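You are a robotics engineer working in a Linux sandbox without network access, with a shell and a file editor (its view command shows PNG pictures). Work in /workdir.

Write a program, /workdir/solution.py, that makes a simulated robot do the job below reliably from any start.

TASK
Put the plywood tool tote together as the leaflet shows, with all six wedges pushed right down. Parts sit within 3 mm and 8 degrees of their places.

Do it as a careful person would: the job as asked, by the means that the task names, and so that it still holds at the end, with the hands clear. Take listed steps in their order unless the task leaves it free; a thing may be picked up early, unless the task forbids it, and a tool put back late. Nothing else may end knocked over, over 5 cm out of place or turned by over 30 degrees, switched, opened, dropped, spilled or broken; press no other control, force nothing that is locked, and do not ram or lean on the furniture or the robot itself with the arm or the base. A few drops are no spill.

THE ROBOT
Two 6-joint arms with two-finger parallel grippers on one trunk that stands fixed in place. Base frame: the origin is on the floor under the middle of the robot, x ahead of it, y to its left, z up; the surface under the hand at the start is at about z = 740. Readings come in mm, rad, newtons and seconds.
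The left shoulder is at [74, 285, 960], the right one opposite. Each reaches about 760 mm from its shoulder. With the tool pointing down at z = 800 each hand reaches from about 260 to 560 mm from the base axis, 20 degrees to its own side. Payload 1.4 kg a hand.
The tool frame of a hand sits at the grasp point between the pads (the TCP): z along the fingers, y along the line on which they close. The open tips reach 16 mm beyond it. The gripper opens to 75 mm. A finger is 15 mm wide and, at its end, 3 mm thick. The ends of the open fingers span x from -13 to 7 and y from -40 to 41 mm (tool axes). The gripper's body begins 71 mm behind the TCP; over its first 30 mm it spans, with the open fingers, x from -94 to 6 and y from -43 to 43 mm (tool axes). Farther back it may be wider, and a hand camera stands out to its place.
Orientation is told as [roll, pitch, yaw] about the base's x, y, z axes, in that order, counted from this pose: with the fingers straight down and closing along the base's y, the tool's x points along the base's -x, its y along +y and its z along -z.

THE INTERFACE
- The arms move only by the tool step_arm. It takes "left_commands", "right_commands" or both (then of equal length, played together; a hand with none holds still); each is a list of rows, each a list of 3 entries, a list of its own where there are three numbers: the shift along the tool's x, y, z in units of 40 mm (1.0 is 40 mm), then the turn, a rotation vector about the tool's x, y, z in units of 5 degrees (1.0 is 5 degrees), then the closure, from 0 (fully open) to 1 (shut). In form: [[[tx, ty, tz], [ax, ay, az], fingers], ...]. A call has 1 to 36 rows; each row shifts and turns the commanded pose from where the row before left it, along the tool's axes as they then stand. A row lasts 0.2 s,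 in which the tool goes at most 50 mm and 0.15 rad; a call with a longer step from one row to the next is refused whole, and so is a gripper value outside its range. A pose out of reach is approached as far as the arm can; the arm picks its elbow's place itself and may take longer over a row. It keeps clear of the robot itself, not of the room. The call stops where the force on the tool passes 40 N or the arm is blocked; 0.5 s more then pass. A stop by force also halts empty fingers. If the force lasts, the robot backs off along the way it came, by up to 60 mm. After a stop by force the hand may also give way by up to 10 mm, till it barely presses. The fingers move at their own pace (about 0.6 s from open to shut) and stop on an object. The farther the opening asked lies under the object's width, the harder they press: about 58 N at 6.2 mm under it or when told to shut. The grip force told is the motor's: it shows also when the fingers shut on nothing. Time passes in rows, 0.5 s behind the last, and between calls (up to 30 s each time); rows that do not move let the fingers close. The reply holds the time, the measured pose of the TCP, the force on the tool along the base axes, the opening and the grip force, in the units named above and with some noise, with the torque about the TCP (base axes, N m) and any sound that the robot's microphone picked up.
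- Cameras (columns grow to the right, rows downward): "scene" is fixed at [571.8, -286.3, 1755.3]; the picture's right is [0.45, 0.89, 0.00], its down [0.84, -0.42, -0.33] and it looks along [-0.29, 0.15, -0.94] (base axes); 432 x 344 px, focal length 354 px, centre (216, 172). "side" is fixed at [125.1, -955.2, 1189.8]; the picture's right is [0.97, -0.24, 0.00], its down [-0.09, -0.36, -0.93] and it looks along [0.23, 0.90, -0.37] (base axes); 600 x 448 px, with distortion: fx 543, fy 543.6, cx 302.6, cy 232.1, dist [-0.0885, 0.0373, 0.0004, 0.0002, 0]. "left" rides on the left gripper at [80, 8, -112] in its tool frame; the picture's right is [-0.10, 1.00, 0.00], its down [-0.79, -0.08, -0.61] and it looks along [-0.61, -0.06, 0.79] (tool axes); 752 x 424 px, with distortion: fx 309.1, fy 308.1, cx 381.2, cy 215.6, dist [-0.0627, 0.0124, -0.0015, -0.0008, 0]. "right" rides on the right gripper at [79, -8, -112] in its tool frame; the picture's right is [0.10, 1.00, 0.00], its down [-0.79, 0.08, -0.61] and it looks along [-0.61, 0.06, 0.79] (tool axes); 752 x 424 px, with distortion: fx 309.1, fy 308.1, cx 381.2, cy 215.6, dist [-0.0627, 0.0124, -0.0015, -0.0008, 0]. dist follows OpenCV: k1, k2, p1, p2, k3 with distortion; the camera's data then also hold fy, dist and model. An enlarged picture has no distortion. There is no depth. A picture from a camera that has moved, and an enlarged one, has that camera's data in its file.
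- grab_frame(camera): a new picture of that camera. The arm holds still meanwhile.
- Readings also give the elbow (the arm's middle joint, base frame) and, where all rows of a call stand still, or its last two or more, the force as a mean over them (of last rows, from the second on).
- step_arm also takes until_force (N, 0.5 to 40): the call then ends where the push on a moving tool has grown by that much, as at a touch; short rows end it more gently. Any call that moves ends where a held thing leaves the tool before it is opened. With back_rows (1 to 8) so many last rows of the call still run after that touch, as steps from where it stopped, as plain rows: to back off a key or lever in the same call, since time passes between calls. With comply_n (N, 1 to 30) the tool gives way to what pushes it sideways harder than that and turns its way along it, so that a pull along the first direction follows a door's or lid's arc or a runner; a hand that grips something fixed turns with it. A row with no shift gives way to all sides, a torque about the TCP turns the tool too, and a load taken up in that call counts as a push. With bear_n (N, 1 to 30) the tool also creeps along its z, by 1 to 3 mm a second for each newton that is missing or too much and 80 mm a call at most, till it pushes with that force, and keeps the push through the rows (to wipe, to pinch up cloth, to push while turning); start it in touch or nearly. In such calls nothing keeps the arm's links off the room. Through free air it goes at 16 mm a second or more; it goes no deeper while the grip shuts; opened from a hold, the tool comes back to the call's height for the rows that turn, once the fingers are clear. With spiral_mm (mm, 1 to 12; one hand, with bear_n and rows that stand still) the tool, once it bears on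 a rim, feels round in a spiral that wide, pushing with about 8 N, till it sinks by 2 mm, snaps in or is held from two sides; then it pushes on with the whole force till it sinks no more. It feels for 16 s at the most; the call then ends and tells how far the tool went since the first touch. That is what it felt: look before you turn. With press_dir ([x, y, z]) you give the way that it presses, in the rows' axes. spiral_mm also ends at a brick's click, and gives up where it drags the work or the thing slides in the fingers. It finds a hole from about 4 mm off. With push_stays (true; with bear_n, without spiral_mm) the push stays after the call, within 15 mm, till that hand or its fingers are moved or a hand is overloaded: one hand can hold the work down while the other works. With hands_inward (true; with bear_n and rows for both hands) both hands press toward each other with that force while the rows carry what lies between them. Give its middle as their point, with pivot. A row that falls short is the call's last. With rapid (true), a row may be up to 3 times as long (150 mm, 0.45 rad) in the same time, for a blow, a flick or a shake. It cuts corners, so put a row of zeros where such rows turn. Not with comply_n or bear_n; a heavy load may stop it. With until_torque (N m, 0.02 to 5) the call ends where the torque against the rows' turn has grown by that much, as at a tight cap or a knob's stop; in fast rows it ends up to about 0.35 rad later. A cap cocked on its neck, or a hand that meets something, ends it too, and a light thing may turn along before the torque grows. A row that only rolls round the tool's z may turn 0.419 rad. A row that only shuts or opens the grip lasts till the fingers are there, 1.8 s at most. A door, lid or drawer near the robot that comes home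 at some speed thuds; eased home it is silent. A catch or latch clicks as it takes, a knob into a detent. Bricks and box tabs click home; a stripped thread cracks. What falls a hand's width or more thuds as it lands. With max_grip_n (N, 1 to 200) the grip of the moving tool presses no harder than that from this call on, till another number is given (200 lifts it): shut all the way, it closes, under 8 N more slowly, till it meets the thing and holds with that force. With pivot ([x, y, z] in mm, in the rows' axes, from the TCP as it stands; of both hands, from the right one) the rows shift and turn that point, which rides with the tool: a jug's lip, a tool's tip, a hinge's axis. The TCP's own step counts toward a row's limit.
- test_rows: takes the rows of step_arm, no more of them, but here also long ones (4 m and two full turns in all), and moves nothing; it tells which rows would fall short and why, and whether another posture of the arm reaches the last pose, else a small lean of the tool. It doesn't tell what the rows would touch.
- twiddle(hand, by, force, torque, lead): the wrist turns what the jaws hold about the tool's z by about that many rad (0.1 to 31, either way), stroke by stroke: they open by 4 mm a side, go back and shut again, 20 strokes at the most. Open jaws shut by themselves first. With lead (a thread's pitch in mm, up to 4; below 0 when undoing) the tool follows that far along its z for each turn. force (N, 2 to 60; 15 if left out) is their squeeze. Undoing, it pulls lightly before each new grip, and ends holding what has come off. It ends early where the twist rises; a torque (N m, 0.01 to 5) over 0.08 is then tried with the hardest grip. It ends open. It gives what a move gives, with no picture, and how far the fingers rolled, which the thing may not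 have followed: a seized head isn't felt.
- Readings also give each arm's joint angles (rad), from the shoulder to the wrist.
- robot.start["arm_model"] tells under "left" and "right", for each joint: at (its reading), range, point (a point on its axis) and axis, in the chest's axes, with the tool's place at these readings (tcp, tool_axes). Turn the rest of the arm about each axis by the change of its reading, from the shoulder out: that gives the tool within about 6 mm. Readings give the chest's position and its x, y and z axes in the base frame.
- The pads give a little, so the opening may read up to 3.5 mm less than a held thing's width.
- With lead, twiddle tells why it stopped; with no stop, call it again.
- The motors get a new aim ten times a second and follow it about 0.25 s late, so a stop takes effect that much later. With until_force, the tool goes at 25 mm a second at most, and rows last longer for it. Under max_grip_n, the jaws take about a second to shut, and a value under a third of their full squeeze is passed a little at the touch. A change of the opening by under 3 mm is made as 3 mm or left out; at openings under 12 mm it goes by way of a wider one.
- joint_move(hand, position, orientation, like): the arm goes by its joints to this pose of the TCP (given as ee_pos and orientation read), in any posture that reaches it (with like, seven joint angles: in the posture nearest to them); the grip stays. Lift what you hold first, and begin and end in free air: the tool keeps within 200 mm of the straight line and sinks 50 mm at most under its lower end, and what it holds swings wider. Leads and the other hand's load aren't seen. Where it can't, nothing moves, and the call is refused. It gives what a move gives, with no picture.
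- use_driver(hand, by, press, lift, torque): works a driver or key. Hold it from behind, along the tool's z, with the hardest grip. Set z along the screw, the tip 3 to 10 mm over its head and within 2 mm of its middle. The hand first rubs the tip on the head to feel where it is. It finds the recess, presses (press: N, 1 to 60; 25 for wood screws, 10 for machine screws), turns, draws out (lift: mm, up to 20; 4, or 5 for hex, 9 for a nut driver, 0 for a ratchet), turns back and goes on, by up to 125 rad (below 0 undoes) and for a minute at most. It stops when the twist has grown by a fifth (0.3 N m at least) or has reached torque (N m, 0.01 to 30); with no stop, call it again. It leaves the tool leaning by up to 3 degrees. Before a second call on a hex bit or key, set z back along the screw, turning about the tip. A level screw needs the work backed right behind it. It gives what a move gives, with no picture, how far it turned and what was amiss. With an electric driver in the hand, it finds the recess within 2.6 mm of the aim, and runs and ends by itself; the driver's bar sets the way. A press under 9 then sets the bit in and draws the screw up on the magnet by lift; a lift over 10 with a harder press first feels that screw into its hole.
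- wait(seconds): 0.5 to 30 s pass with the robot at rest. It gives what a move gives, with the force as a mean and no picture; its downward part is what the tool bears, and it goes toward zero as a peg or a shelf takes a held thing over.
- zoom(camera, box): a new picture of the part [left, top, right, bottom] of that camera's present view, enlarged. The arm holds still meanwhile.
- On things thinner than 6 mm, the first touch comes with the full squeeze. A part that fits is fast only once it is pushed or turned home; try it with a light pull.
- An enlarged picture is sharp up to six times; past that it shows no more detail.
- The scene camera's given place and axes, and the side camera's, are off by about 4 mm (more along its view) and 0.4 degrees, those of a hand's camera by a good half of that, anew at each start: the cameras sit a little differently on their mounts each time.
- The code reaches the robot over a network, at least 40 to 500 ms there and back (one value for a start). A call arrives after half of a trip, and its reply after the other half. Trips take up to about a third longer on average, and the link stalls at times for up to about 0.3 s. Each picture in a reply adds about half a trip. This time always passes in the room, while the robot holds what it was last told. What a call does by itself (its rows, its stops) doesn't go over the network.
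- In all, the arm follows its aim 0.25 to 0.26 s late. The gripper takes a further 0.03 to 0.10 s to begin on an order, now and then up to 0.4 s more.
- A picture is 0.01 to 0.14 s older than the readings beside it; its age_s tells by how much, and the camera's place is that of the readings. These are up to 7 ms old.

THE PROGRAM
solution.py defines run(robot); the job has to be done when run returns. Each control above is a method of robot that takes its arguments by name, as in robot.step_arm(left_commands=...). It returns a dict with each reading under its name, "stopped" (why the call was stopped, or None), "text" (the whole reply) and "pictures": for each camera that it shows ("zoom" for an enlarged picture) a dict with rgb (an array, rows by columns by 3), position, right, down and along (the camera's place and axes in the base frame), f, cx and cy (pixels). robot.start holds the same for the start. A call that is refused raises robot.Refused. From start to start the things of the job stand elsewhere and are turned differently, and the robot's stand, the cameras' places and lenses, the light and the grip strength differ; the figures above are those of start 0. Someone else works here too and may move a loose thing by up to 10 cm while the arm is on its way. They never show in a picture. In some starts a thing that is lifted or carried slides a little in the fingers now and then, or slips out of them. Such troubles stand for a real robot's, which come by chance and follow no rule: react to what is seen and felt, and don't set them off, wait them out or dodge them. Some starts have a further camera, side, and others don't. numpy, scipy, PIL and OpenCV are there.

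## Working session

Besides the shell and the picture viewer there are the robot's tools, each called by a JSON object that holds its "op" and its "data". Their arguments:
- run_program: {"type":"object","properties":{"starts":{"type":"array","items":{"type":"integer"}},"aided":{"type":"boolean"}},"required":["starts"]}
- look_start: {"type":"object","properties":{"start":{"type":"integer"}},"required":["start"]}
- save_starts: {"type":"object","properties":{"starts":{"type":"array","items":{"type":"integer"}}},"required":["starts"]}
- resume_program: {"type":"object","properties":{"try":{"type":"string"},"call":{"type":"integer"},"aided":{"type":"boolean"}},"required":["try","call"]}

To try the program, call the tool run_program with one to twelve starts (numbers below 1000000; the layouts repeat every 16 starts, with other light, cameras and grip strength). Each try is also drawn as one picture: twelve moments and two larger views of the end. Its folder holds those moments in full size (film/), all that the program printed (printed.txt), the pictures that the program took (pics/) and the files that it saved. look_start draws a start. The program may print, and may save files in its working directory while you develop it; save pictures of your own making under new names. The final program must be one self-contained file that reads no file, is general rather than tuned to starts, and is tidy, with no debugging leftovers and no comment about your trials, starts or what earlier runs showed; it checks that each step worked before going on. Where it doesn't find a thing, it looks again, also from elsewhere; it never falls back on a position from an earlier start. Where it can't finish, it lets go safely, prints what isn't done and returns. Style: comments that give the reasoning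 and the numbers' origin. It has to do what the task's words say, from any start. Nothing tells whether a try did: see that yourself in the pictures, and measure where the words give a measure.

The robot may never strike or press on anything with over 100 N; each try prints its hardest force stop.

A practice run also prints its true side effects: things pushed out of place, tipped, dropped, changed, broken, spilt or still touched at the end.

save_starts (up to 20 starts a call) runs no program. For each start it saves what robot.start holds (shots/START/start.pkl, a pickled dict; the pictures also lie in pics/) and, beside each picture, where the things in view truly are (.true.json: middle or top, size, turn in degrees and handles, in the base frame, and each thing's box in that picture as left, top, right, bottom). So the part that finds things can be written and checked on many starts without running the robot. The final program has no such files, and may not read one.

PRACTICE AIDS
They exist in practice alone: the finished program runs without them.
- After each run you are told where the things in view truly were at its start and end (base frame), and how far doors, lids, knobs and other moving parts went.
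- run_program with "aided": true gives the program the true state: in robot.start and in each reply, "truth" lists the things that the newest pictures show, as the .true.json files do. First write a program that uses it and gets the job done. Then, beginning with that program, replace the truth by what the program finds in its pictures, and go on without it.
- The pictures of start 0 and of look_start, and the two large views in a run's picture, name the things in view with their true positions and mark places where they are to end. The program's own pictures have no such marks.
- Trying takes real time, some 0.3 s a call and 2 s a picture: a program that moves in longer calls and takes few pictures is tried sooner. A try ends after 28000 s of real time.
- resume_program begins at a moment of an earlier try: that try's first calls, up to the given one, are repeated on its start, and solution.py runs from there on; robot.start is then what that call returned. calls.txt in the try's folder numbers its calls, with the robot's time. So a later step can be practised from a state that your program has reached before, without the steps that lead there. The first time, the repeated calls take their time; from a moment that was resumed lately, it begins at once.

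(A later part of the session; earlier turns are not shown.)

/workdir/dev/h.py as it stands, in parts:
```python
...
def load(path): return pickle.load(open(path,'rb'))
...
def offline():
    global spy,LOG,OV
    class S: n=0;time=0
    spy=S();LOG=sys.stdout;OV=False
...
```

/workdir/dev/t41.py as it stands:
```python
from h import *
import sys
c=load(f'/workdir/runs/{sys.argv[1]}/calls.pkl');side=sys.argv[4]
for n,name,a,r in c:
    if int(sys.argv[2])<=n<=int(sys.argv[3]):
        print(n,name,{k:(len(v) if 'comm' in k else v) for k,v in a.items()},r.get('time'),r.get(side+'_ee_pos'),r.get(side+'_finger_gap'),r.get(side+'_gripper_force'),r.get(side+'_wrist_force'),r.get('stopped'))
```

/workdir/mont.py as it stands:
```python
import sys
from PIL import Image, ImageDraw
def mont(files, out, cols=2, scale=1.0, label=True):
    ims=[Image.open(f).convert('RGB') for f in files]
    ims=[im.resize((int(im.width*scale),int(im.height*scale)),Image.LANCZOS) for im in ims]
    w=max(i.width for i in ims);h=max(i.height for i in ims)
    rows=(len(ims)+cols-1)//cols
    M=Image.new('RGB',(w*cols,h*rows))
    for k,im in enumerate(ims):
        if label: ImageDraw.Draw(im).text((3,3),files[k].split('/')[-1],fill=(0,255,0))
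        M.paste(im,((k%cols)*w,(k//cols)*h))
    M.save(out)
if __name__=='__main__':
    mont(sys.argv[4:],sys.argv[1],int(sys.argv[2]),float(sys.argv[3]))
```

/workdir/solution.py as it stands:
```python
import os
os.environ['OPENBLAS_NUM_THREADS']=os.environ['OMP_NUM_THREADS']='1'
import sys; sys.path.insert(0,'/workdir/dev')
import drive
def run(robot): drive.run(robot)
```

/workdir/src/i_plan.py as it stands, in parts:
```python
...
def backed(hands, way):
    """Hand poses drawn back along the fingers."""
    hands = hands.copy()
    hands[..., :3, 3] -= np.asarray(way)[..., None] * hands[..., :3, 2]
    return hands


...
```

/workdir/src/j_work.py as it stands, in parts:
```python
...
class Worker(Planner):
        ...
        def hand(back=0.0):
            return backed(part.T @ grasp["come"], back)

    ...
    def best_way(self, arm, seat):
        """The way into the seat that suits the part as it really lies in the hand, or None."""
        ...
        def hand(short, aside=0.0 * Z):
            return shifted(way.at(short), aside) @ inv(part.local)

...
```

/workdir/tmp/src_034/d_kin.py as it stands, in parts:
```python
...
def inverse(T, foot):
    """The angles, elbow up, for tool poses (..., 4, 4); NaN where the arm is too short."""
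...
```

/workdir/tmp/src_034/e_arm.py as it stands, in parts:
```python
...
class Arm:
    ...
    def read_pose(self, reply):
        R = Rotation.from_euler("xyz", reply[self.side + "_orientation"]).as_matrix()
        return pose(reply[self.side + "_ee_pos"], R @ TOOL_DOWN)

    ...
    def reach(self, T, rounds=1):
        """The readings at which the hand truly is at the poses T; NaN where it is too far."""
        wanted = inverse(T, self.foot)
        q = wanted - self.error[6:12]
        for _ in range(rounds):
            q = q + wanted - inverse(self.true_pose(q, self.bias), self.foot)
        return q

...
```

```bash
cd /workdir/dev; cat > t55.py <<'E'
from h import *
offline()
job=load('/workdir/runs/035_start34/ck_19.pkl')
Q=[]
for f in sorted(glob.glob('/workdir/runs/03[0-5]*/calls.pkl')):
    c=load(f);qs=[]
    for n,name,a,r in c:
        if name=='step_arm':
            side=list(a)[0].split('_')[0];arm=job.arms[side=='right'];qs.append(inverse(arm.read_pose(r),arm.foot)/DEG)
    qs=np.array(qs);Q.append(qs);print(f.split('/')[-2],np.sort(qs[:,2])[:8].round(1))
Q=np.vstack(Q);print(np.nanmin(Q,0).round(1),np.nanmax(Q,0).round(1))
E
python t55.py; grep -h -A6 DRAG ../runs/*/log.txt | grep -v " fit " | cut -c1-150 | head -40; grep -l DRAG ../runs/*/log.txt
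```

```text
030_start0 [47.7 49.3 50.2 52.7 57.9 80.  80.  80.1]
030_start2 [48.2 48.4 48.5 49.4 49.6 49.8 53.7 53.8]
030_start4 [36.  36.4 36.5 36.7 37.  37.2 37.5 37.8]
030_start7 [27.3 33.8 33.9 35.6 36.5 38.3 38.3 40.3]
031_start0 [39.6 47.2 47.5 48.6 49.4 49.5 51.6 61.7]
031_start13 [24.8 30.2 48.1 49.6 49.7 50.3 50.4 50.4]
031_start2 [35.7 35.9 37.4 39.6 39.6 43.7 43.9 45.2]
031_start4 [27.3 31.3 33.7 37.3 37.8 38.  38.4 38.4]
032_start0 [104.5 118.5 118.5]
033_start16 [39.1 40.3 42.  45.5 45.6 46.1 46.4 55. ]
033_start18 [46.2 47.1 49.3 49.7 49.8 51.  52.5 53.1]
033_start24 [43.9 47.  47.3 47.9 48.5 48.6 48.8 48.8]
033_start30 [46.4 52.2 54.1 55.5 55.8 55.8 63.3 63.8]
034_start17 [58.  59.  61.  61.  61.3 65.2 65.5 66. ]
034_start22 [41.9 55.3 58.3 59.1 59.4 60.3 60.3 60.5]
034_start25 [56.9 60.5 61.  62.6 62.7 62.9 63.1 63.6]
034_start31 [61.8 65.8 69.  77.3 77.3 78.3 79.7 81.2]
035_start34 [43.3 44.3 44.8 47.  47.1 47.3 47.5 47.8]
035_start40 [42.8 45.8 46.1 46.1 46.2 46.7 47.  47.1]
035_start42 [28.7 33.7 34.7 34.9 35.3 35.6 35.7 36.4]
035_start44 [35.5 38.7 43.2 43.4 45.5 45.9 46.1 47.9]
[-113.8  -52.8   24.8  -57.   -71.  -112.8] [105.5  77.5 156.5  86.3  61.3 113. ]
[ 100  132.8] DRAG [-2. 76.] 2 right floor 0.3
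[ 107  149.0] take miss 0.72 [ 1.39 -0.15  0.24 -0.18  0.19  0.09]
[ 108  150.4] gap 25.8
../runs/031_start13/log.txt
```

```bash
cd /workdir/dev; python t41.py 035_start34 355 367 left | cut -c1-200; cat > t56.py <<'E'
from h import *
offline()
job=load('/workdir/runs/035_start34/ck_365.pkl');a=job.arms[0]
print((a.q/DEG).round(1),a.hand.T.round(2),a.grasp['depth'])
for b in (0,10,20,30,40): print(b,(a.reach(backed(a.hand.T,b),3)/DEG).round(1))
job=load('/workdir/runs/035_start34/ck_336.pkl');a=job.arms[0];w=job.best_way(a,a.goal)
for b in (0,10,20,30,40): print(b,(a.reach(backed(w.at()@inv(a.held.local),b),3)/DEG).round(1))
E
python t56.py
```

```text
355 step_arm {'left_commands': 8} 541.7 [565.5, 168.9, 830.3] 15.0 55.5 [1.2, 0.2, 0.0] None
356 zoom {'camera': 'left', 'box': [211, 76, 551, 268]} None None None None None None
357 zoom {'camera': 'right', 'box': [289, 124, 580, 288]} None None None None None None
358 step_arm {'left_commands': 9} 544.6 [567.0, 168.3, 820.8] 15.0 54.9 [2.1, -0.5, -0.1] None
359 zoom {'camera': 'left', 'box': [211, 76, 552, 268]} None None None None None None
360 zoom {'camera': 'right', 'box': [292, 125, 568, 281]} None None None None None None
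361 step_arm {'left_commands': 9} 547.5 [563.8, 171.8, 799.2] 15.0 55.3 [0.9, -0.8, 9.6] None
362 zoom {'camera': 'left', 'box': [211, 76, 551, 268]} None None None None None None
363 zoom {'camera': 'right', 'box': [286, 115, 550, 264]} None None None None None None
364 step_arm {'left_commands': 2} 549.0 [563.2, 169.7, 803.6] 15.0 55.1 [-0.6, 2.1, 0.3] None
365 step_arm {'left_commands': 1} 550.0 [563.5, 170.0, 801.3] 31.9 0.1 [-1.4, -0.6, 0.8] None
366 step_arm {'left_commands': 23} 555.4 [16.0, 463.0, 1046.5] 31.9 0.1 [-0.3, 1.0, 0.5] None
367 step_arm {'right_commands': 32} 563.1 [16.1, 462.6, 1046.3] 31.9 0.1 [0.8, 1.2, 0.9] None
[ -2.1  66.   51.7  61.3 -25.4 -88. ] [[ -0.11  -0.99  -0.06 558.81]
 [ -0.9    0.12  -0.41 167.58]
 [  0.41   0.01  -0.91 797.42]
 [  0.     0.     0.     1.  ]] 18.0
0 [ -2.1  65.9  52.   61.2 -25.5 -88. ]
10 [ -1.7  65.3  50.9  63.  -25.5 -87.5]
20 [ -1.2  64.8  49.8  64.8 -25.4 -87. ]
30 [ -0.7  64.3  48.8  66.6 -25.4 -86.5]
40 [nan nan nan nan nan nan]
0 [ -1.7  61.4  60.3  54.7 -26.4 -92.2]
10 [ -1.2  60.7  59.5  56.4 -26.4 -91.7]
20 [ -0.7  60.1  58.7  58.2 -26.4 -91.1]
30 [ -0.3  59.5  57.7  60.  -26.4 -90.6]
40 [  0.2  59.   56.5  61.9 -26.4 -90. ]
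```

```bash
cd /workdir; grep -v " ran " runs/035_start40/log.txt | awk -F'[][ ]+' '($2+0>=385 && $2+0<=447)' | cut -c1-220 | sed -e "s/  */ /g" -e "s/\(0\.[0-9][0-9]\)[0-9]*/\1/g" | grep -v "in hand"; cd runs/035_start40; python ../../mont.py ../../tmp/m.png 2 1 $(ls o0430* | tail -1) o0434* $(ls o0446*|tail -1) $(ls o0404* | tail -1)
```

```text
[ 385 616.8] fit 0385_2 l 0.2s | flo24/83 sid65/82
[ 386 618.4] way holder left 0 ask 0.0
[ 387 618.4] fit 0387_3 l 0.2s floor:[1.1,1.2,0.0][0.0,0.0,0.0] rest:[0.7,1.3,0.0][0.0,0.0,-0.0] holde:[0.1,1.6,0.0][0.0,0.0,0.2] end:[1.0,1.1,0.0][0.1,-0.0,-0.0] side:[-0.0,-0.7,0.8][-0.1,0.0,-0.3] | sid65/75
[ 387 618.4] at [37.6 37.9] [[-2.0, 0.4, 0.0], [-2.0, 0.3, 0.0]] [ 0.2 -0.2 0.1] bias [-0.1 0.3 -0.3 0.1 0.1 -0.1]
[ 390 623.5] fit 0390_4 l 0.1s | res51/59 sid65/82
[ 390 623.5] at [18.5 18.4] [[0.7, -1.7, 0.0], [0.7, -2.0, 0.0]] [-0.1 0.1 0.3] bias [-0.1 0.3 -0.2 0.1 -0.1 -0.2]
[ 394 630.6] fit 0394_5 l 0.1s | sid65/77
[ 394 630.6] at [20.1 19.9] [[0.3, -0.1, 0.0], [0.3, 0.1, 0.0]] [ 0. 0.2 -0.2] bias [-0.2 -0.1 -0.1 -0.1 -0. -0.1]
[ 396 633.3] fit 0396_6 l 0.1s | sid65/78
[ 396 633.3] at [11.4 11.9] [[-2.9, -0.2, 0.0], [-2.9, 0.0, 0.0]] [ 0.2 -0.4 -0.2] bias [-0.2 -0.1 -0.1 -0.1 -0. -0.1]
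[ 398 635.7] fit 0398_7 l 0.1s side:[0.3,-0.1,1.0][-0.1,-0.3,-0.1] | sid65/77
[ 398 635.7] at [0.9 0.9] [[2.2, 0.1, 0.0], [2.2, 0.1, 0.0]] [ 0.3 -0. -0. ] bias [-0.2 -0.1 -0.1 -0.1 -0. -0.1]
[ 400 637.7] fit 0400_8 l 0.1s floor:[1.0,0.8,0.0][0.0,0.0,-0.1] rest:[1.0,0.9,0.0][0.0,0.0,-0.2] holde:[0.2,1.5,0.0][0.0,0.0,0.1] end:[1.2,0.9,0.0][-0.0,0.0,-0.0] | sid64/78
[ 400 637.7] at [0.8 0.8] [[0.7, -0.2, 0.0], [0.7, -0.1, 0.0]] [ 0.3 -0. -0.1] bias [-0.2 -0.1 -0.1 -0.1 -0. -0.1]
[ 404 642.1] fit 0404_9 l 0.2s side:[-0.1,0.2,2.6][0.5,1.3,-0.2] | flo35/77 sid98/93
[ 404 642.1] fit 0404_0 l 0.1s | flo35/77 sid98/97
[ 404 642.1] left at [4.7 3.3] [[1.2, -1.0, 0.0], [1.2, -0.8, 0.0]] [ 0.7 1.3 -0.2] (98, 0.96)
[ 404 642.1] CHECKPOINT 404 cpu 136
[ 404 642.1] ===== holder [475. 230. 749.] part [554. 274. 753.] left 0.8 left 0 ask 0.0 lean 30 w 9.0
[ 406 644.8] fit 0406_1 l 0.1s | flo38/68 sid98/96
[ 408 647.0] fit 0408_2 l 0.1s | flo31/81 sid97/88
[ 411 652.5] fit 0411_3 l 0.1s end:[-1.0,-0.4,0.0][0.0,-0.0,0.0] | sid107/71
[ 411 652.5] take miss 0.83 [ 0.67 1.21 1.85 -0.1 -0.04 0.06]
[ 412 654.2] gap 8.3
[ 414 656.2] fit 0414_4 l 0.1s | flo10/80 sid64/83
[ 414 656.2] CHECKPOINT 414 cpu 138
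[ 416 658.2] fit 0416_5 l 0.2s floor:[-0.7,-0.8,0.0][0.0,0.0,-0.7] rest:[0.3,-1.4,0.0][0.0,0.0,0.0] end:[-2.2,-0.8,0.0][0.0,-0.0,-0.6] wedge:[0.6,-1.4,-0.0][0.0,0.0,-0.7] side:[0.2,0.5,-0.3][-0.9,0.2,-0.4] | flo73/75 
[ 417 659.9] way holder left 0 ask 0.0
[ 418 659.9] fit 0418_6 l 0.1s floor:[0.4,-1.4,0.0][0.0,0.0,0.0] end:[0.3,-1.5,0.0][0.1,-0.0,0.2] wedge:[0.5,-1.4,0.1][0.0,0.0,0.0] wedge:[0.3,-1.4,-0.1][0.0,0.0,0.0] | flo74/82 sid64/84
[ 418 659.9] at [38.2 38.8] [[-2.9, 0.6, 0.0], [-2.9, 0.9, 0.0]] [-0.3 -0.6 -0.2] bias [-0.2 0.2 -0.1 -0.1 0. -0.2]
[ 420 662.7] fit 0420_7 l 0.2s floor:[-0.1,-1.0,0.0][0.0,0.0,0.1] end:[-0.2,-1.0,0.0][0.0,-0.0,0.1] wedge:[-0.3,-1.0,0.0][0.0,0.0,0.1] wedge:[-0.3,-1.1,0.1][0.0,0.0,0.1] | flo74/78 res42/55 sid64/81
[ 420 662.7] at [22.3 22.4] [[-0.1, 0.0, 0.0], [-0.1, 0.3, 0.0]] [ 0.1 -0.1 -0.2] bias [-0.2 0.2 -0.1 -0.1 0. -0.2]
[ 422 665.5] fit 0422_8 l 0.1s floor:[1.0,0.3,0.0][0.0,0.0,0.0] | flo74/81 res41/56 sid64/78
[ 422 665.5] at [6.9 6.8] [[1.9, 0.2, 0.0], [1.9, 0.4, 0.0]] [ 0.1 0.1 -0.3] bias [-0.2 0.2 -0.1 -0.1 0. -0.2]
[ 424 667.6] fit 0424_9 l 0.1s | flo74/78 res41/56 sid64/81
[ 424 667.6] at [4.6 3.8] [[2.6, -0.3, 0.0], [2.6, 0.0, 0.0]] [ 0.3 0.7 -0.3] bias [-0.2 0.2 -0.1 -0.1 0. -0.2]
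[ 426 669.8] fit 0426_0 l 0.1s side:[-0.2,0.2,-0.1][-0.5,1.0,-0.6] | flo74/80 res41/56 sid64/80
[ 426 669.8] at [3.9 2.7] [[2.1, -0.3, 0.0], [2.1, -0.0, 0.0]] [ 0.2 1.2 -0.2] bias [-0.2 0.2 -0.1 -0.1 0. -0.2]
[ 430 674.2] fit 0430_1 l 0.3s side:[-0.8,1.0,0.8][0.2,0.2,0.4] | flo78/74 sid98/96
[ 430 674.2] left at [5.1 3.7] [[2.9, -0.7, 0.0], [2.9, -0.8, 0.0]] [0.4 1.4 0. ] (98, 0.95)
[ 430 674.2] CHECKPOINT 430 cpu 140
[ 430 674.2] ===== side [ 459. -173. 776.] part [472. 232. 753.] right 3.5 left 0 ask 0.0 lean 55 w 56.6
[ 434 685.0] fit 0434_2 r 0.2s | sid154/31
[ 434 685.0] TROUBLE the side is not where it should be
[ 434 685.0] CHECKPOINT 434 cpu 141
[ 438 697.2] fit 0438_3 s 0.2s floor:[-2.0,-0.9,0.0][0.0,0.0,-0.2] block:[-0.8,0.7,0.0][0.0,0.0,0.2] rest:[1.2,-2.8,0.0][0.0,0.0,-0.4] end:[-1.7,-0.8,0.0][-0.2,0.0,-0.1] end:[-2.3,-0.4,0.0][-0.4,0.1,-0.1] wedge:[-1.6,
[ 439 697.2] fit 0439_4 s 0.1s | flo119/66 blo173/99
[ 440 697.2] fit 0440_5 s 0.1s | flo62/94 res103/99 end14/36
[ 441 697.2] fit 0441_6 s 0.1s holde:[0.2,-2.0,0.0][0.0,0.0,0.5] | flo13/62 hol276/93
[ 442 697.2] fit 0442_7 s 0.4s bar:[-15.0,-0.4,0.0][0.0,0.0,-0.1] holde:[-1.4,0.2,0.0][0.0,0.0,-0.0] end:[0.3,1.2,0.0][-0.3,0.1,-0.0] | flo62/73 hol277/93 end179/58
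[ 442 697.2] CHECKPOINT 442 cpu 142
[ 442 697.2] ===== side [ 457. -173. 776.] part [471. 230. 753.] left 4.5 left 0 ask 0.0 lean 45 w 56.6
[ 444 707.3] fit 0444_8 l 0.4s floor:[0.2,1.1,0.0][0.0,0.0,0.0] rest:[-1.6,0.8,0.0][0.0,0.0,-0.1] wedge:[0.2,1.3,-0.0][0.0,0.0,0.0] wedge:[0.1,1.0,-0.1][0.0,0.0,0.0] wedge:[0.2,1.1,0.0][0.0,0.0,0.0] | flo63/86 res66/5
[ 446 709.9] fit 0446_9 l 0.3s | flo23/52 end69/54 sid171/35
[ 446 709.9] TROUBLE the side is not where it should be
[ 446 709.9] CHECKPOINT 446 cpu 144
```

View /workdir/tmp/m.png

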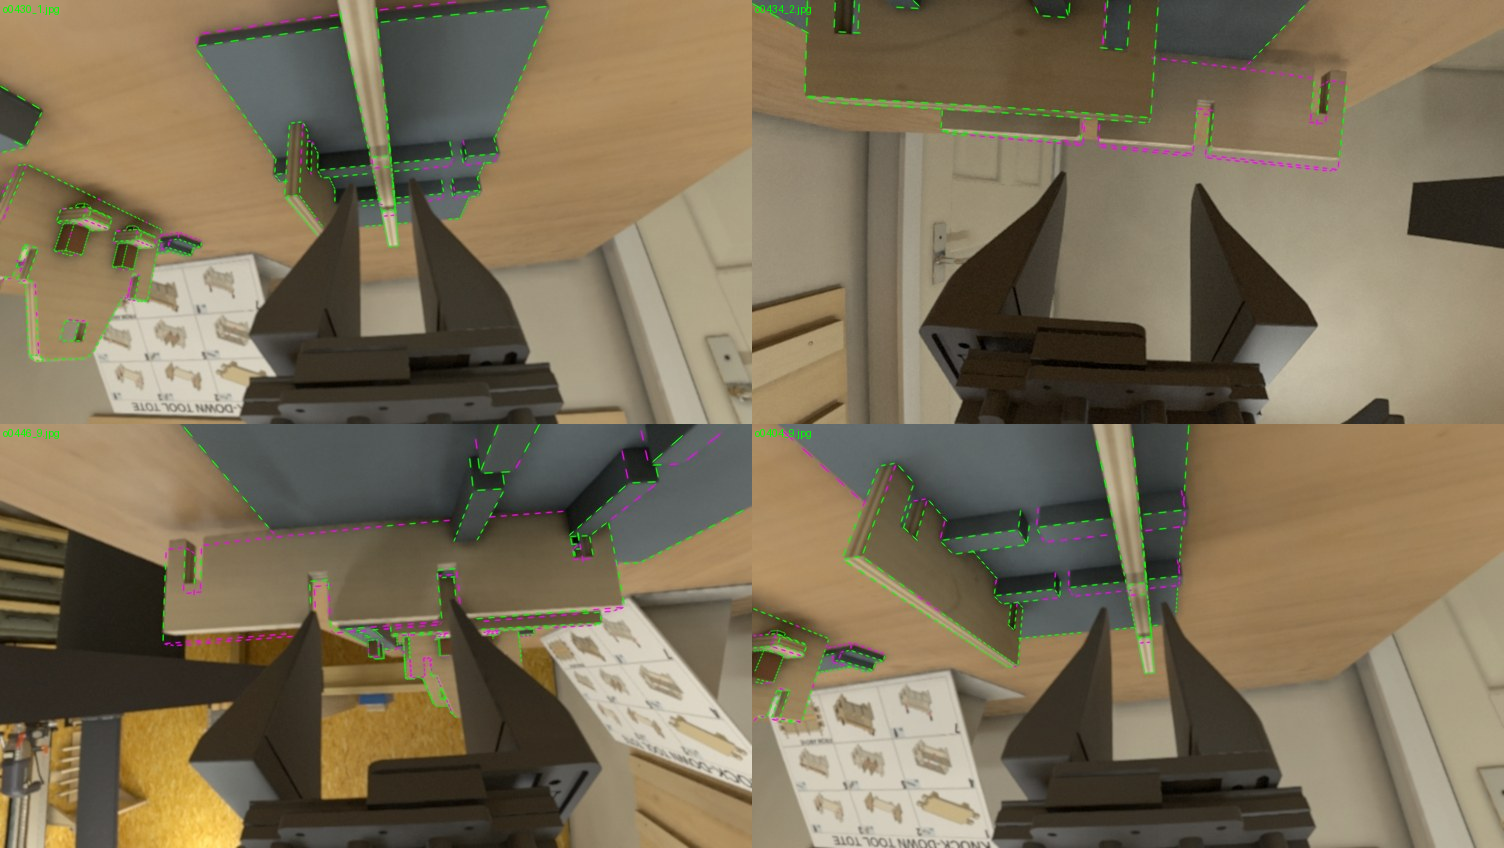

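```bash
cd /workdir; grep -h " fit " runs/03[3-5]*/log.txt | grep -oE "(bar|holde|block|rest|floor):\[[-0-9.]+,[-0-9.]+" | awk -F'[:,[]' '{ if ($3*$3+$4*$4>64) print }' | sort | uniq -c | head -30; grep -H " fit " runs/03[3-5]*/log.txt | awk '{for(i=1;i<=NF;i++) if ($i ~ /^(bar|holde|block|rest|floor):\[/) {split($i,a,/[:,\[\]]+/); if (a[2]*a[2]+a[3]*a[3]>64) {s=$0; sub(/.*\|/,"",s); print substr($1,6,12),$2,$3,$4,$5,$6,$i,"|",s}}}' | cut -c1-170; grep "bar:" runs/035_start40/log.txt | sed -e 's/.*fit \([0-9_]* [a-z]*\).*\(bar:[^ ]*\).*/\1 \2/'; python mont.py tmp/m.png 1 2 runs/035_start40/o0442_7.jpg
```

```text
      1 bar:[-1.9,9.7
      1 bar:[-15.0,-0.4
      1 bar:[0.4,-10.8
      1 bar:[13.0,-3.0
      1 block:[-0.0,8.7
      1 floor:[-5.4,-6.3
      1 floor:[0.1,-10.7
      1 floor:[2.9,12.7
      1 rest:[-12.5,-1.6
      1 rest:[-2.6,8.9
      1 rest:[-2.8,12.6
      1 rest:[-3.0,12.4
      1 rest:[11.9,1.5
      1 rest:[2.7,-12.6
      1 rest:[3.0,-9.0
      1 rest:[3.1,-12.5
033_start18/ 274 451.2] fit 0274_1 l floor:[0.1,-10.7,0.0][0.0,0.0,-2.0] |  flo118/88 end100/37 end115/57
033_start24/ 147 202.3] fit 0147_2 l block:[-0.0,8.7,0.0][0.0,0.0,-0.1] |  flo221/90
034_start22/ 319 517.2] fit 0319_2 rr rest:[11.9,1.5,0.0][0.0,0.0,-0.2] |  flo81/77 wed66/100
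034_start22/ 329 528.7] fit 0329_6 rr rest:[-12.5,-1.6,0.0][0.0,0.0,0.2] |  flo147/91 wed32/100
035_start34/ 480 744.4] fit 0480_7 llr bar:[0.4,-10.8,0.0][0.0,0.0,-2.5] |  flo268/86 wed89/27 wed134/95
035_start34/ 495 766.5] fit 0495_3 s bar:[-1.9,9.7,0.0][0.0,0.0,1.9] |  flo37/89 hol271/93
035_start40/ 326 537.9] fit 0326_2 ll bar:[13.0,-3.0,0.0][0.0,0.0,1.5] |  flo256/85 wed72/94
035_start40/ 442 697.2] fit 0442_7 s bar:[-15.0,-0.4,0.0][0.0,0.0,-0.1] |  flo62/73 hol277/93 end179/58
035_start40/ 465 749.0] fit 0465_1 l rest:[-2.6,8.9,0.0][0.0,0.0,1.7] |  flo51/73 end90/47 sid190/43
035_start40/ 471 762.2] fit 0471_3 s rest:[3.0,-9.0,0.0][0.0,0.0,-1.5] |  flo211/74 end189/58
035_start40/ 486 791.5] fit 0486_4 l rest:[-3.0,12.4,0.0][0.0,0.0,1.8] |  flo60/75 end96/49 sid190/43
035_start40/ 492 805.1] fit 0492_6 s rest:[3.1,-12.5,0.0][0.0,0.0,-1.8] |  flo211/73 end190/59
035_start40/ 498 815.0] fit 0498_1 l rest:[-2.8,12.6,0.0][0.0,0.0,1.7] |  flo57/77 end95/49 sid190/45
035_start40/ 504 827.8] fit 0504_3 s rest:[2.7,-12.6,0.0][0.0,0.0,-1.7] |  flo211/73 end191/58
035_start42/ 561 1031.1] fit 0561_0 l floor:[-5.4,-6.3,0.0][0.0,0.0,1.2] |  flo200/84 end177/49
035_start42/ 676 1241.2] fit 0676_6 r floor:[2.9,12.7,0.0][0.0,0.0,-1.5] |  flo148/90
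0095_8 r bar:[4.6,-1.0,0.0][0.0,0.0,1.6]
0100_0 r bar:[1.0,-0.2,0.0][-0.0,0.0,-0.2]
0103_1 r bar:[-2.3,-0.9,2.2][0.4,-0.0,0.6]
0105_2 r bar:[0.9,2.0,-6.3][-0.3,2.7,-0.1]
0107_3 r bar:[-0.6,-0.2,-2.3][-0.2,0.7,-0.1]
0113_5 r bar:[0.1,0.1,-5.0][-0.3,-0.1,-0.1]
0153_9 r bar:[1.5,1.3,0.0][0.0,0.0,-0.1]
0262_2 rrl bar:[-0.0,-1.1,0.0][0.0,0.0,-0.6]
0326_2 ll bar:[13.0,-3.0,0.0][0.0,0.0,1.5]
0328_3 l bar:[1.0,-0.5,0.0][0.0,0.0,0.4]
0337_6 ll bar:[1.1,0.2,0.0][0.0,0.0,-0.1]
0340_7 r bar:[-2.5,3.6,0.0][0.0,0.0,-1.7]
0442_7 s bar:[-15.0,-0.4,0.0][0.0,0.0,-0.1]
0524_5 r bar:[2.3,0.9,0.0][0.0,0.0,-0.1]
0549_7 s bar:[-3.1,-1.0,0.0][0.0,0.0,0.3]
0561_1 rl bar:[0.4,-1.6,0.0][0.0,0.0,-0.2]
0564_2 rl bar:[-0.2,1.0,0.0][0.0,0.0,0.3]
```

View /workdir/tmp/m.png

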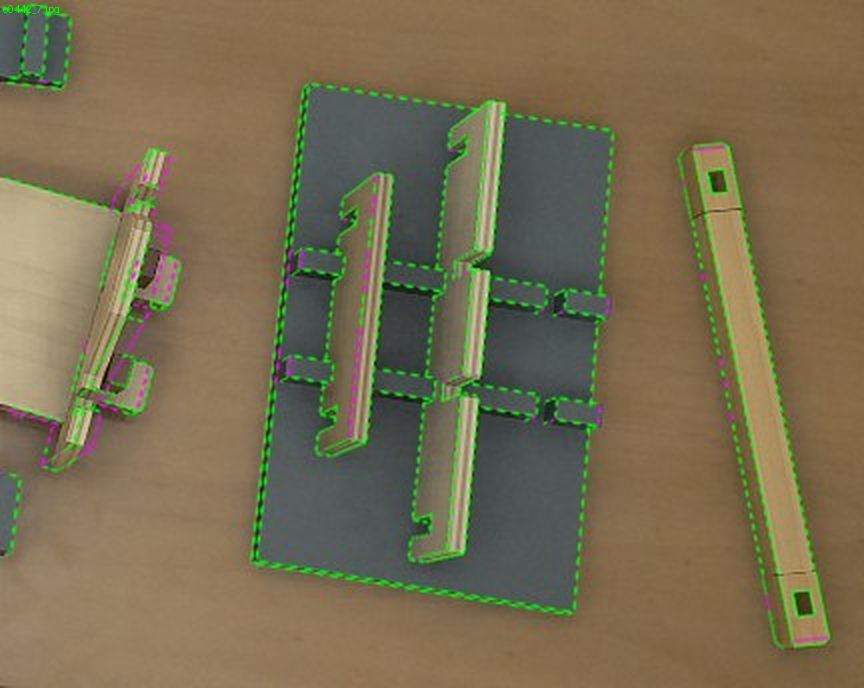

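```bash
cd /workdir; ls; wc -l src/*.py; cat dev/cfg.py; cat build.py
```

```text
build.py
dev
lg
mont.py
pics
runs
shots
sl
solution.py
src
start0
tmp
tr.py
unlog.py
    94 src/a_base.py
   162 src/b_shapes.py
   256 src/c_fit.py
    65 src/d_kin.py
   362 src/e_arm.py
   167 src/f_find.py
   267 src/g_bench.py
   208 src/h_survey.py
   408 src/i_plan.py
   417 src/j_work.py
   329 src/k_job.py
  2735 total
OV='keep'
TROUBLES=10
"""build.py [out] : one self-contained file from src/*.py, without the say() statements"""
import ast,glob,re,sys
parts=[]
for f in sorted(glob.glob('/workdir/src/*.py')):
    s=open(f).read();lines=s.split('\n');drop=set()
    for node in ast.walk(ast.parse(s)):
        if isinstance(node,ast.Expr) and isinstance(node.value,ast.Call) and getattr(node.value.func,'id','')=='say':
            drop|=set(range(node.lineno-1,node.end_lineno))
    parts.append('\n'.join(l for i,l in enumerate(lines) if i not in drop).strip('\n'))
text=re.sub(r'\n{4,}','\n\n\n','\n\n\n'.join(parts))+'\n'
compile(text,'solution.py','exec');assert 'say(' not in text
open(sys.argv[1] if len(sys.argv)>1 else '/workdir/solution.py','w').write(text)
print(text.count('\n'),'lines; longest',max(map(len,text.split('\n'))))
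```

```bash
cd /workdir; cat src/a_base.py src/b_shapes.py
```

```text
import itertools

import cv2
import numpy as np
from scipy.spatial import ConvexHull
from scipy.spatial.transform import Rotation

# ---------------------------------------------------------------------------
# Poses (4 x 4 matrices; mm and rad unless a name says degrees)
# ---------------------------------------------------------------------------

X, Y, Z = np.eye(3)
DEG = np.pi / 180
TOOL_DOWN = np.diag([-1.0, 1.0, -1.0])      # tool axes at orientation [0, 0, 0]
HALF_TURN = np.diag([-1.0, -1.0, 1.0, 1.0])     # about z; it leaves every part as it is
norm = np.linalg.norm


class Trouble(Exception):
    """A step has not worked."""


def must(stopped):
    """Moves return why they were stopped, or None."""
    if stopped:
        raise Trouble(stopped)


def unit(v):
    return np.asarray(v, float) / max(norm(v), 1e-12)


def cross(a, b):
    """np.cross for the last axis, without its overhead."""
    return a[..., [1, 2, 0]] * b[..., [2, 0, 1]] - a[..., [2, 0, 1]] * b[..., [1, 2, 0]]


def rot(vector):
    return cv2.Rodrigues(np.asarray(vector, float))[0]


def rotvec(R):
    return Rotation.from_matrix(R[:3, :3]).as_rotvec()


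def pose(p=(0, 0, 0), R=None):
    T = np.eye(4)
    T[:3, 3] = p
    if R is not None:
        T[:3, :3] = R
    return T


def flat_pose(x, y, z, yaw):
    return pose((x, y, z), rot(Z * yaw))


def inv(T):
    return pose(-T[:3, :3].T @ T[:3, 3], T[:3, :3].T)


def apply(T, points):
    return np.asarray(points, float) @ T[:3, :3].T + T[:3, 3]


def carried(T, points):
    """Points (n, m, 3) or (m, 3), taken along by each of the poses T (n, 4, 4)."""
    return points @ T[:, :3, :3].transpose(0, 2, 1) + T[:, None, :3, 3]


def shifted(T, v):
    return pose(v) @ T


def twisted(T, twist, pivot=None):
    """T shifted by twist[:3] and turned by twist[3:] about pivot (base axes)."""
    pivot = T[:3, 3] if pivot is None else pivot
    R = rot(twist[3:])
    return pose(R @ (T[:3, 3] - pivot) + pivot + twist[:3], R @ T[:3, :3])


def difference(A, B):
    """The twist that takes pose B to pose A."""
    return np.r_[A[:3, 3] - B[:3, 3], rotvec(A[:3, :3] @ B[:3, :3].T)]


def heading(T):
    return np.arctan2(T[1, 0], T[0, 0])


def angle_between(a, b):
    return np.arccos(np.clip(unit(a) @ unit(b), -1, 1))


# ---------------------------------------------------------------------------
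# Solid models. Sizes were measured in enlarged pictures of the parts.
# ---------------------------------------------------------------------------

def box(x0, x1, y0, y1, z0, z1):
    return np.array(list(itertools.product((x0, x1), (y0, y1), (z0, z1))), float)


def slab(outline, thickness=9.0):
    """A convex outline in x and z, cut from the 9 mm ply."""
    return np.array([(x, s * thickness / 2, z) for x, z in outline for s in (-1, 1)], float)


def strip(x0, x1, z0, z1):
    return box(x0, x1, -4.5, 4.5, z0, z1)


def mirrored(solids):
    """The solids and their mirror images across x = 0."""
    return solids + [s * (-1, 1, 1) for s in solids]


class Shape:
    """A union of convex solids, with points step mm apart along its outer edges, or at least
    so many on each where the short edges matter. The first solid's edges may be rounded."""

    def __init__(self, solids, step=None, rounding=0.0, least=1):
        self.solids, self.least = solids, least
        faces = [self._planes(s) for s in solids]
        most = max(len(f) for f in faces)
        self.planes = np.array([np.vstack([f] + [f[:1]] * (most - len(f))) for f in faces])
        self.corners = np.vstack(solids)
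        self.low, self.high = self.corners.min(0), self.corners.max(0)
        self.middle = (self.low + self.high) / 2
        self.radius = norm(self.corners - self.middle, axis=1).max()
        self.edge = np.zeros((0, 14))
        if step:
            self.edge = np.vstack([self._edge_points(s, f, step, rounding * (s is solids[0])) for s, f in zip(solids, faces)])
        self.outline = self.edge[np.unique((self.edge[:, :3] / 9).round(), axis=0, return_index=True)[1], :3]

    @staticmethod
    def _planes(solid):
        planes = ConvexHull(solid).equations
        return planes[np.unique(planes.round(4) + 0.0, axis=0, return_index=True)[1]]

    def _edge_points(self, solid, planes, step, rounding):
        """Rows of point, direction, the two faces' normals, length and rounding. Seams,
        where a face is covered by a neighbouring solid, are left out."""
        on = np.abs(solid @ planes[:, :3].T + planes[:, 3]) < 1e-3
        rows = [np.zeros((0, 14))]
        for i, j in itertools.combinations(range(len(planes)), 2):
            ends = solid[on[:, i] & on[:, j]]
            if len(ends) < 2:
                continue
            n1, n2 = planes[i, :3], planes[j, :3]
            along = unit(cross(n1, n2))
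            a, b = ends[(ends @ along).argmin()], ends[(ends @ along).argmax()]
            if norm(b - a) < 3:
                continue
            count = max(round(norm(b - a) / step), min(self.least, round(norm(b - a) / 1.5)))
            points = a + np.outer((np.arange(count) + 0.5) / count, b - a)
            bare = np.ones(count, bool)
            for n, other in ((n1, n2), (n2, n1)):
                bare &= self.distance(points + 0.1 * n - 0.3 * unit(other - n * (n @ other))) > 0
            rest = np.r_[along, n1, n2, norm(b - a) / count, rounding]
            rows.append(np.hstack([points[bare], np.tile(rest, (bare.sum(), 1))]))
        return np.vstack(rows)

    def _heights(self, points):
        """Height of each point over each face: faces, solids, points."""
        planes = self.planes.transpose(1, 0, 2)
        return planes[..., :3] @ points.T + planes[..., 3:]

    def distance(self, points):
        """Distance to the shape, negative inside; too small by a little near corners."""
        return self._heights(points).max(0).min(0)

    def hides(self, eye, points, margin):
        """Which points the shape, grown by margin, hides from the eye; a camera's own housing hides none."""
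        a = self._heights(eye[None]) - margin
        if a.max(0).min() < 0:
            return np.zeros(len(points), bool)
        b = self._heights(points) - margin
        crossing = a / np.where(np.abs(a - b) < 1e-9, 1e-9, a - b)
        enter = np.where(a > 0, np.where(b > 0, 2.0, crossing), 0.0).max(0)
        leave = np.where((a <= 0) & (b > 0), crossing, 1.0).min(0)
        return (enter < leave).any(0)


def pierced_tongue(y, half_width, z0, z1):
    """The last 38 mm of a tenon or of the bar: a 12.6 x 9 mm wedge hole and a
    tip with a 2 mm lead."""
    y0, y1 = y - half_width, y + half_width
    tip = np.vstack([box(122.3, 135, y0, y1, z0, z1), box(138, 138, y0 + 2, y1 - 2, z0 + 2, z1 - 2)])
    return [box(100, 109.7, y0, y1, z0, z1), box(109.7, 122.3, y0, y - 4.5, z0, z1),
            box(109.7, 122.3, y + 4.5, y1, z0, z1), tip]


TABLE = 740.0
HOLE_X = 116.0          # wedge holes, from the middle of the floor or the bar
END_X = 104.5           # middle of an end panel when it is home
TENON_Y = 30.0
SIDE_Y = 55.5
DIVIDER_X = 33.3
DECK_Z = 36.0           # top of the floor and its tenons over the table
WINDOW_Z = 126.0        # middle of the ends' windows
SHANK, HEAD = 21.0, 26.0

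# The floor's frame lies on the table under its middle, x along it.
FLOOR = Shape([box(-100, 100, -60, 60, 24, 36)] + mirrored(
    [box(62, 82, -57, 57, 0, 24)] + pierced_tongue(TENON_Y, 13, 24, 36) + pierced_tongue(-TENON_Y, 13, 24, 36)), 6, 1.2)
# A panel's frame lies at the middle of its lower edge, x along that edge.
END = Shape([strip(-80, 80, 0, 23.2), strip(-16.2, 16.2, 23.2, 36.8), strip(-80, 80, 36.8, 63),
             strip(-50.5, 50.5, 63, 90), slab([(-44, 90), (44, 90), (34.3, 117.2), (-34.3, 117.2)]),
             slab([(-28, 134.8), (28, 134.8), (24, 146), (18, 150), (-18, 150), (-24, 146)])] + mirrored(
    [strip(43.8, 80, 23.2, 36.8), strip(60.5, 80, 63, 90),
     slab([(10.8, 117.2), (34.3, 117.2), (28, 134.8), (10.8, 134.8)])]), 6)
SIDE = Shape([strip(-99.5, 99.5, 0, 27), strip(-28.3, 28.3, 27, 54)] + mirrored(
    [strip(109.5, 121, 0, 27), strip(38.3, 121, 27, 54)]), 6)
DIVIDER = Shape([strip(-50.5, 50.5, 0, 27), strip(-72, 72, 27, 54)] + mirrored([strip(60.5, 72, 0, 27)]), 6)
BAR = Shape([box(-100, 100, -10, 10, -8, 8)] + mirrored(pierced_tongue(0, 10, -8, 8)), 6, 1.2, 9)
# A wedge's frame lies under its head, x across the head's 12 mm.
WEDGE = Shape([box(-6, 6, -8, 8, 0, HEAD), box(-6, 6, -4.2, 4.2, -8.5, 0),
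               np.vstack([box(-6, 6, -4.2, 4.2, -8.5, -8.5), box(-4, 4, -3, 3, -SHANK, -SHANK)])], 3, 1.1, 4)
WEIGHTS = {END: 1.0, SIDE: 0.7, DIVIDER: 0.4, BAR: 0.55, WEDGE: 0.04}      # N, by their volumes at 0.65 g/cm3
BLOCK_HOLES = 46.0 * np.arange(6) - 115
BLOCK = Shape([box(-138, 138, -20, -5, 0, 28), box(-138, 138, 5, 20, 0, 28)] +
              [box(max(x - 39, -138), x - 7, -5, 5, 0, 28) for x in BLOCK_HOLES] + [box(122, 138, -5, 5, 0, 28)], 7)
# A holder's x runs along its panels, which stand 55 mm apart on its 9 mm base.
HOLDER = Shape([box(-135, 135, -85, 85, 0, 9)] + mirrored(
    [box(24, 36, a, b, 9, 25) for a, b in ((-83, -60), (-50, -5), (5, 50), (60, 83))]), 8)
REST = Shape([box(-90, 90, -20, 20, 0, 9)] + mirrored([box(64, 76, -20, 20, 9, 19)]), 8)
# The leaflet's board leans back toward +x from its lower edge.
LEAFLET = Shape([np.array([(x + back, y, z) for x, z in ((0, 2), (148, 271)) for y in (-210, 210) for back in (0, 3)])], 12)


class Body:
    """A shape at a pose, which may ride on another body."""

    def __init__(self, name, shape=None, T=None, parent=None, margin=-0.3):
        self.name, self.shape, self.parent, self.margin = name, shape, parent, margin
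        self.local = np.eye(4) if T is None else T
        self.slack = 1.5        # mm by which its place on the table may be off
        self.home = None        # for a part of the tote, where it belongs on its parent

    @property
    def T(self):
        return self.local if self.parent is None else self.parent.T @ self.local

    @T.setter
    def T(self, T):
        self.local = T if self.parent is None else inv(self.parent.T) @ T

    def ride_on(self, parent):
        T = self.T
        self.parent = parent
        self.T = T

    def rides_on(self, other):
        return self is other or (self.parent is not None and self.parent.rides_on(other))
```

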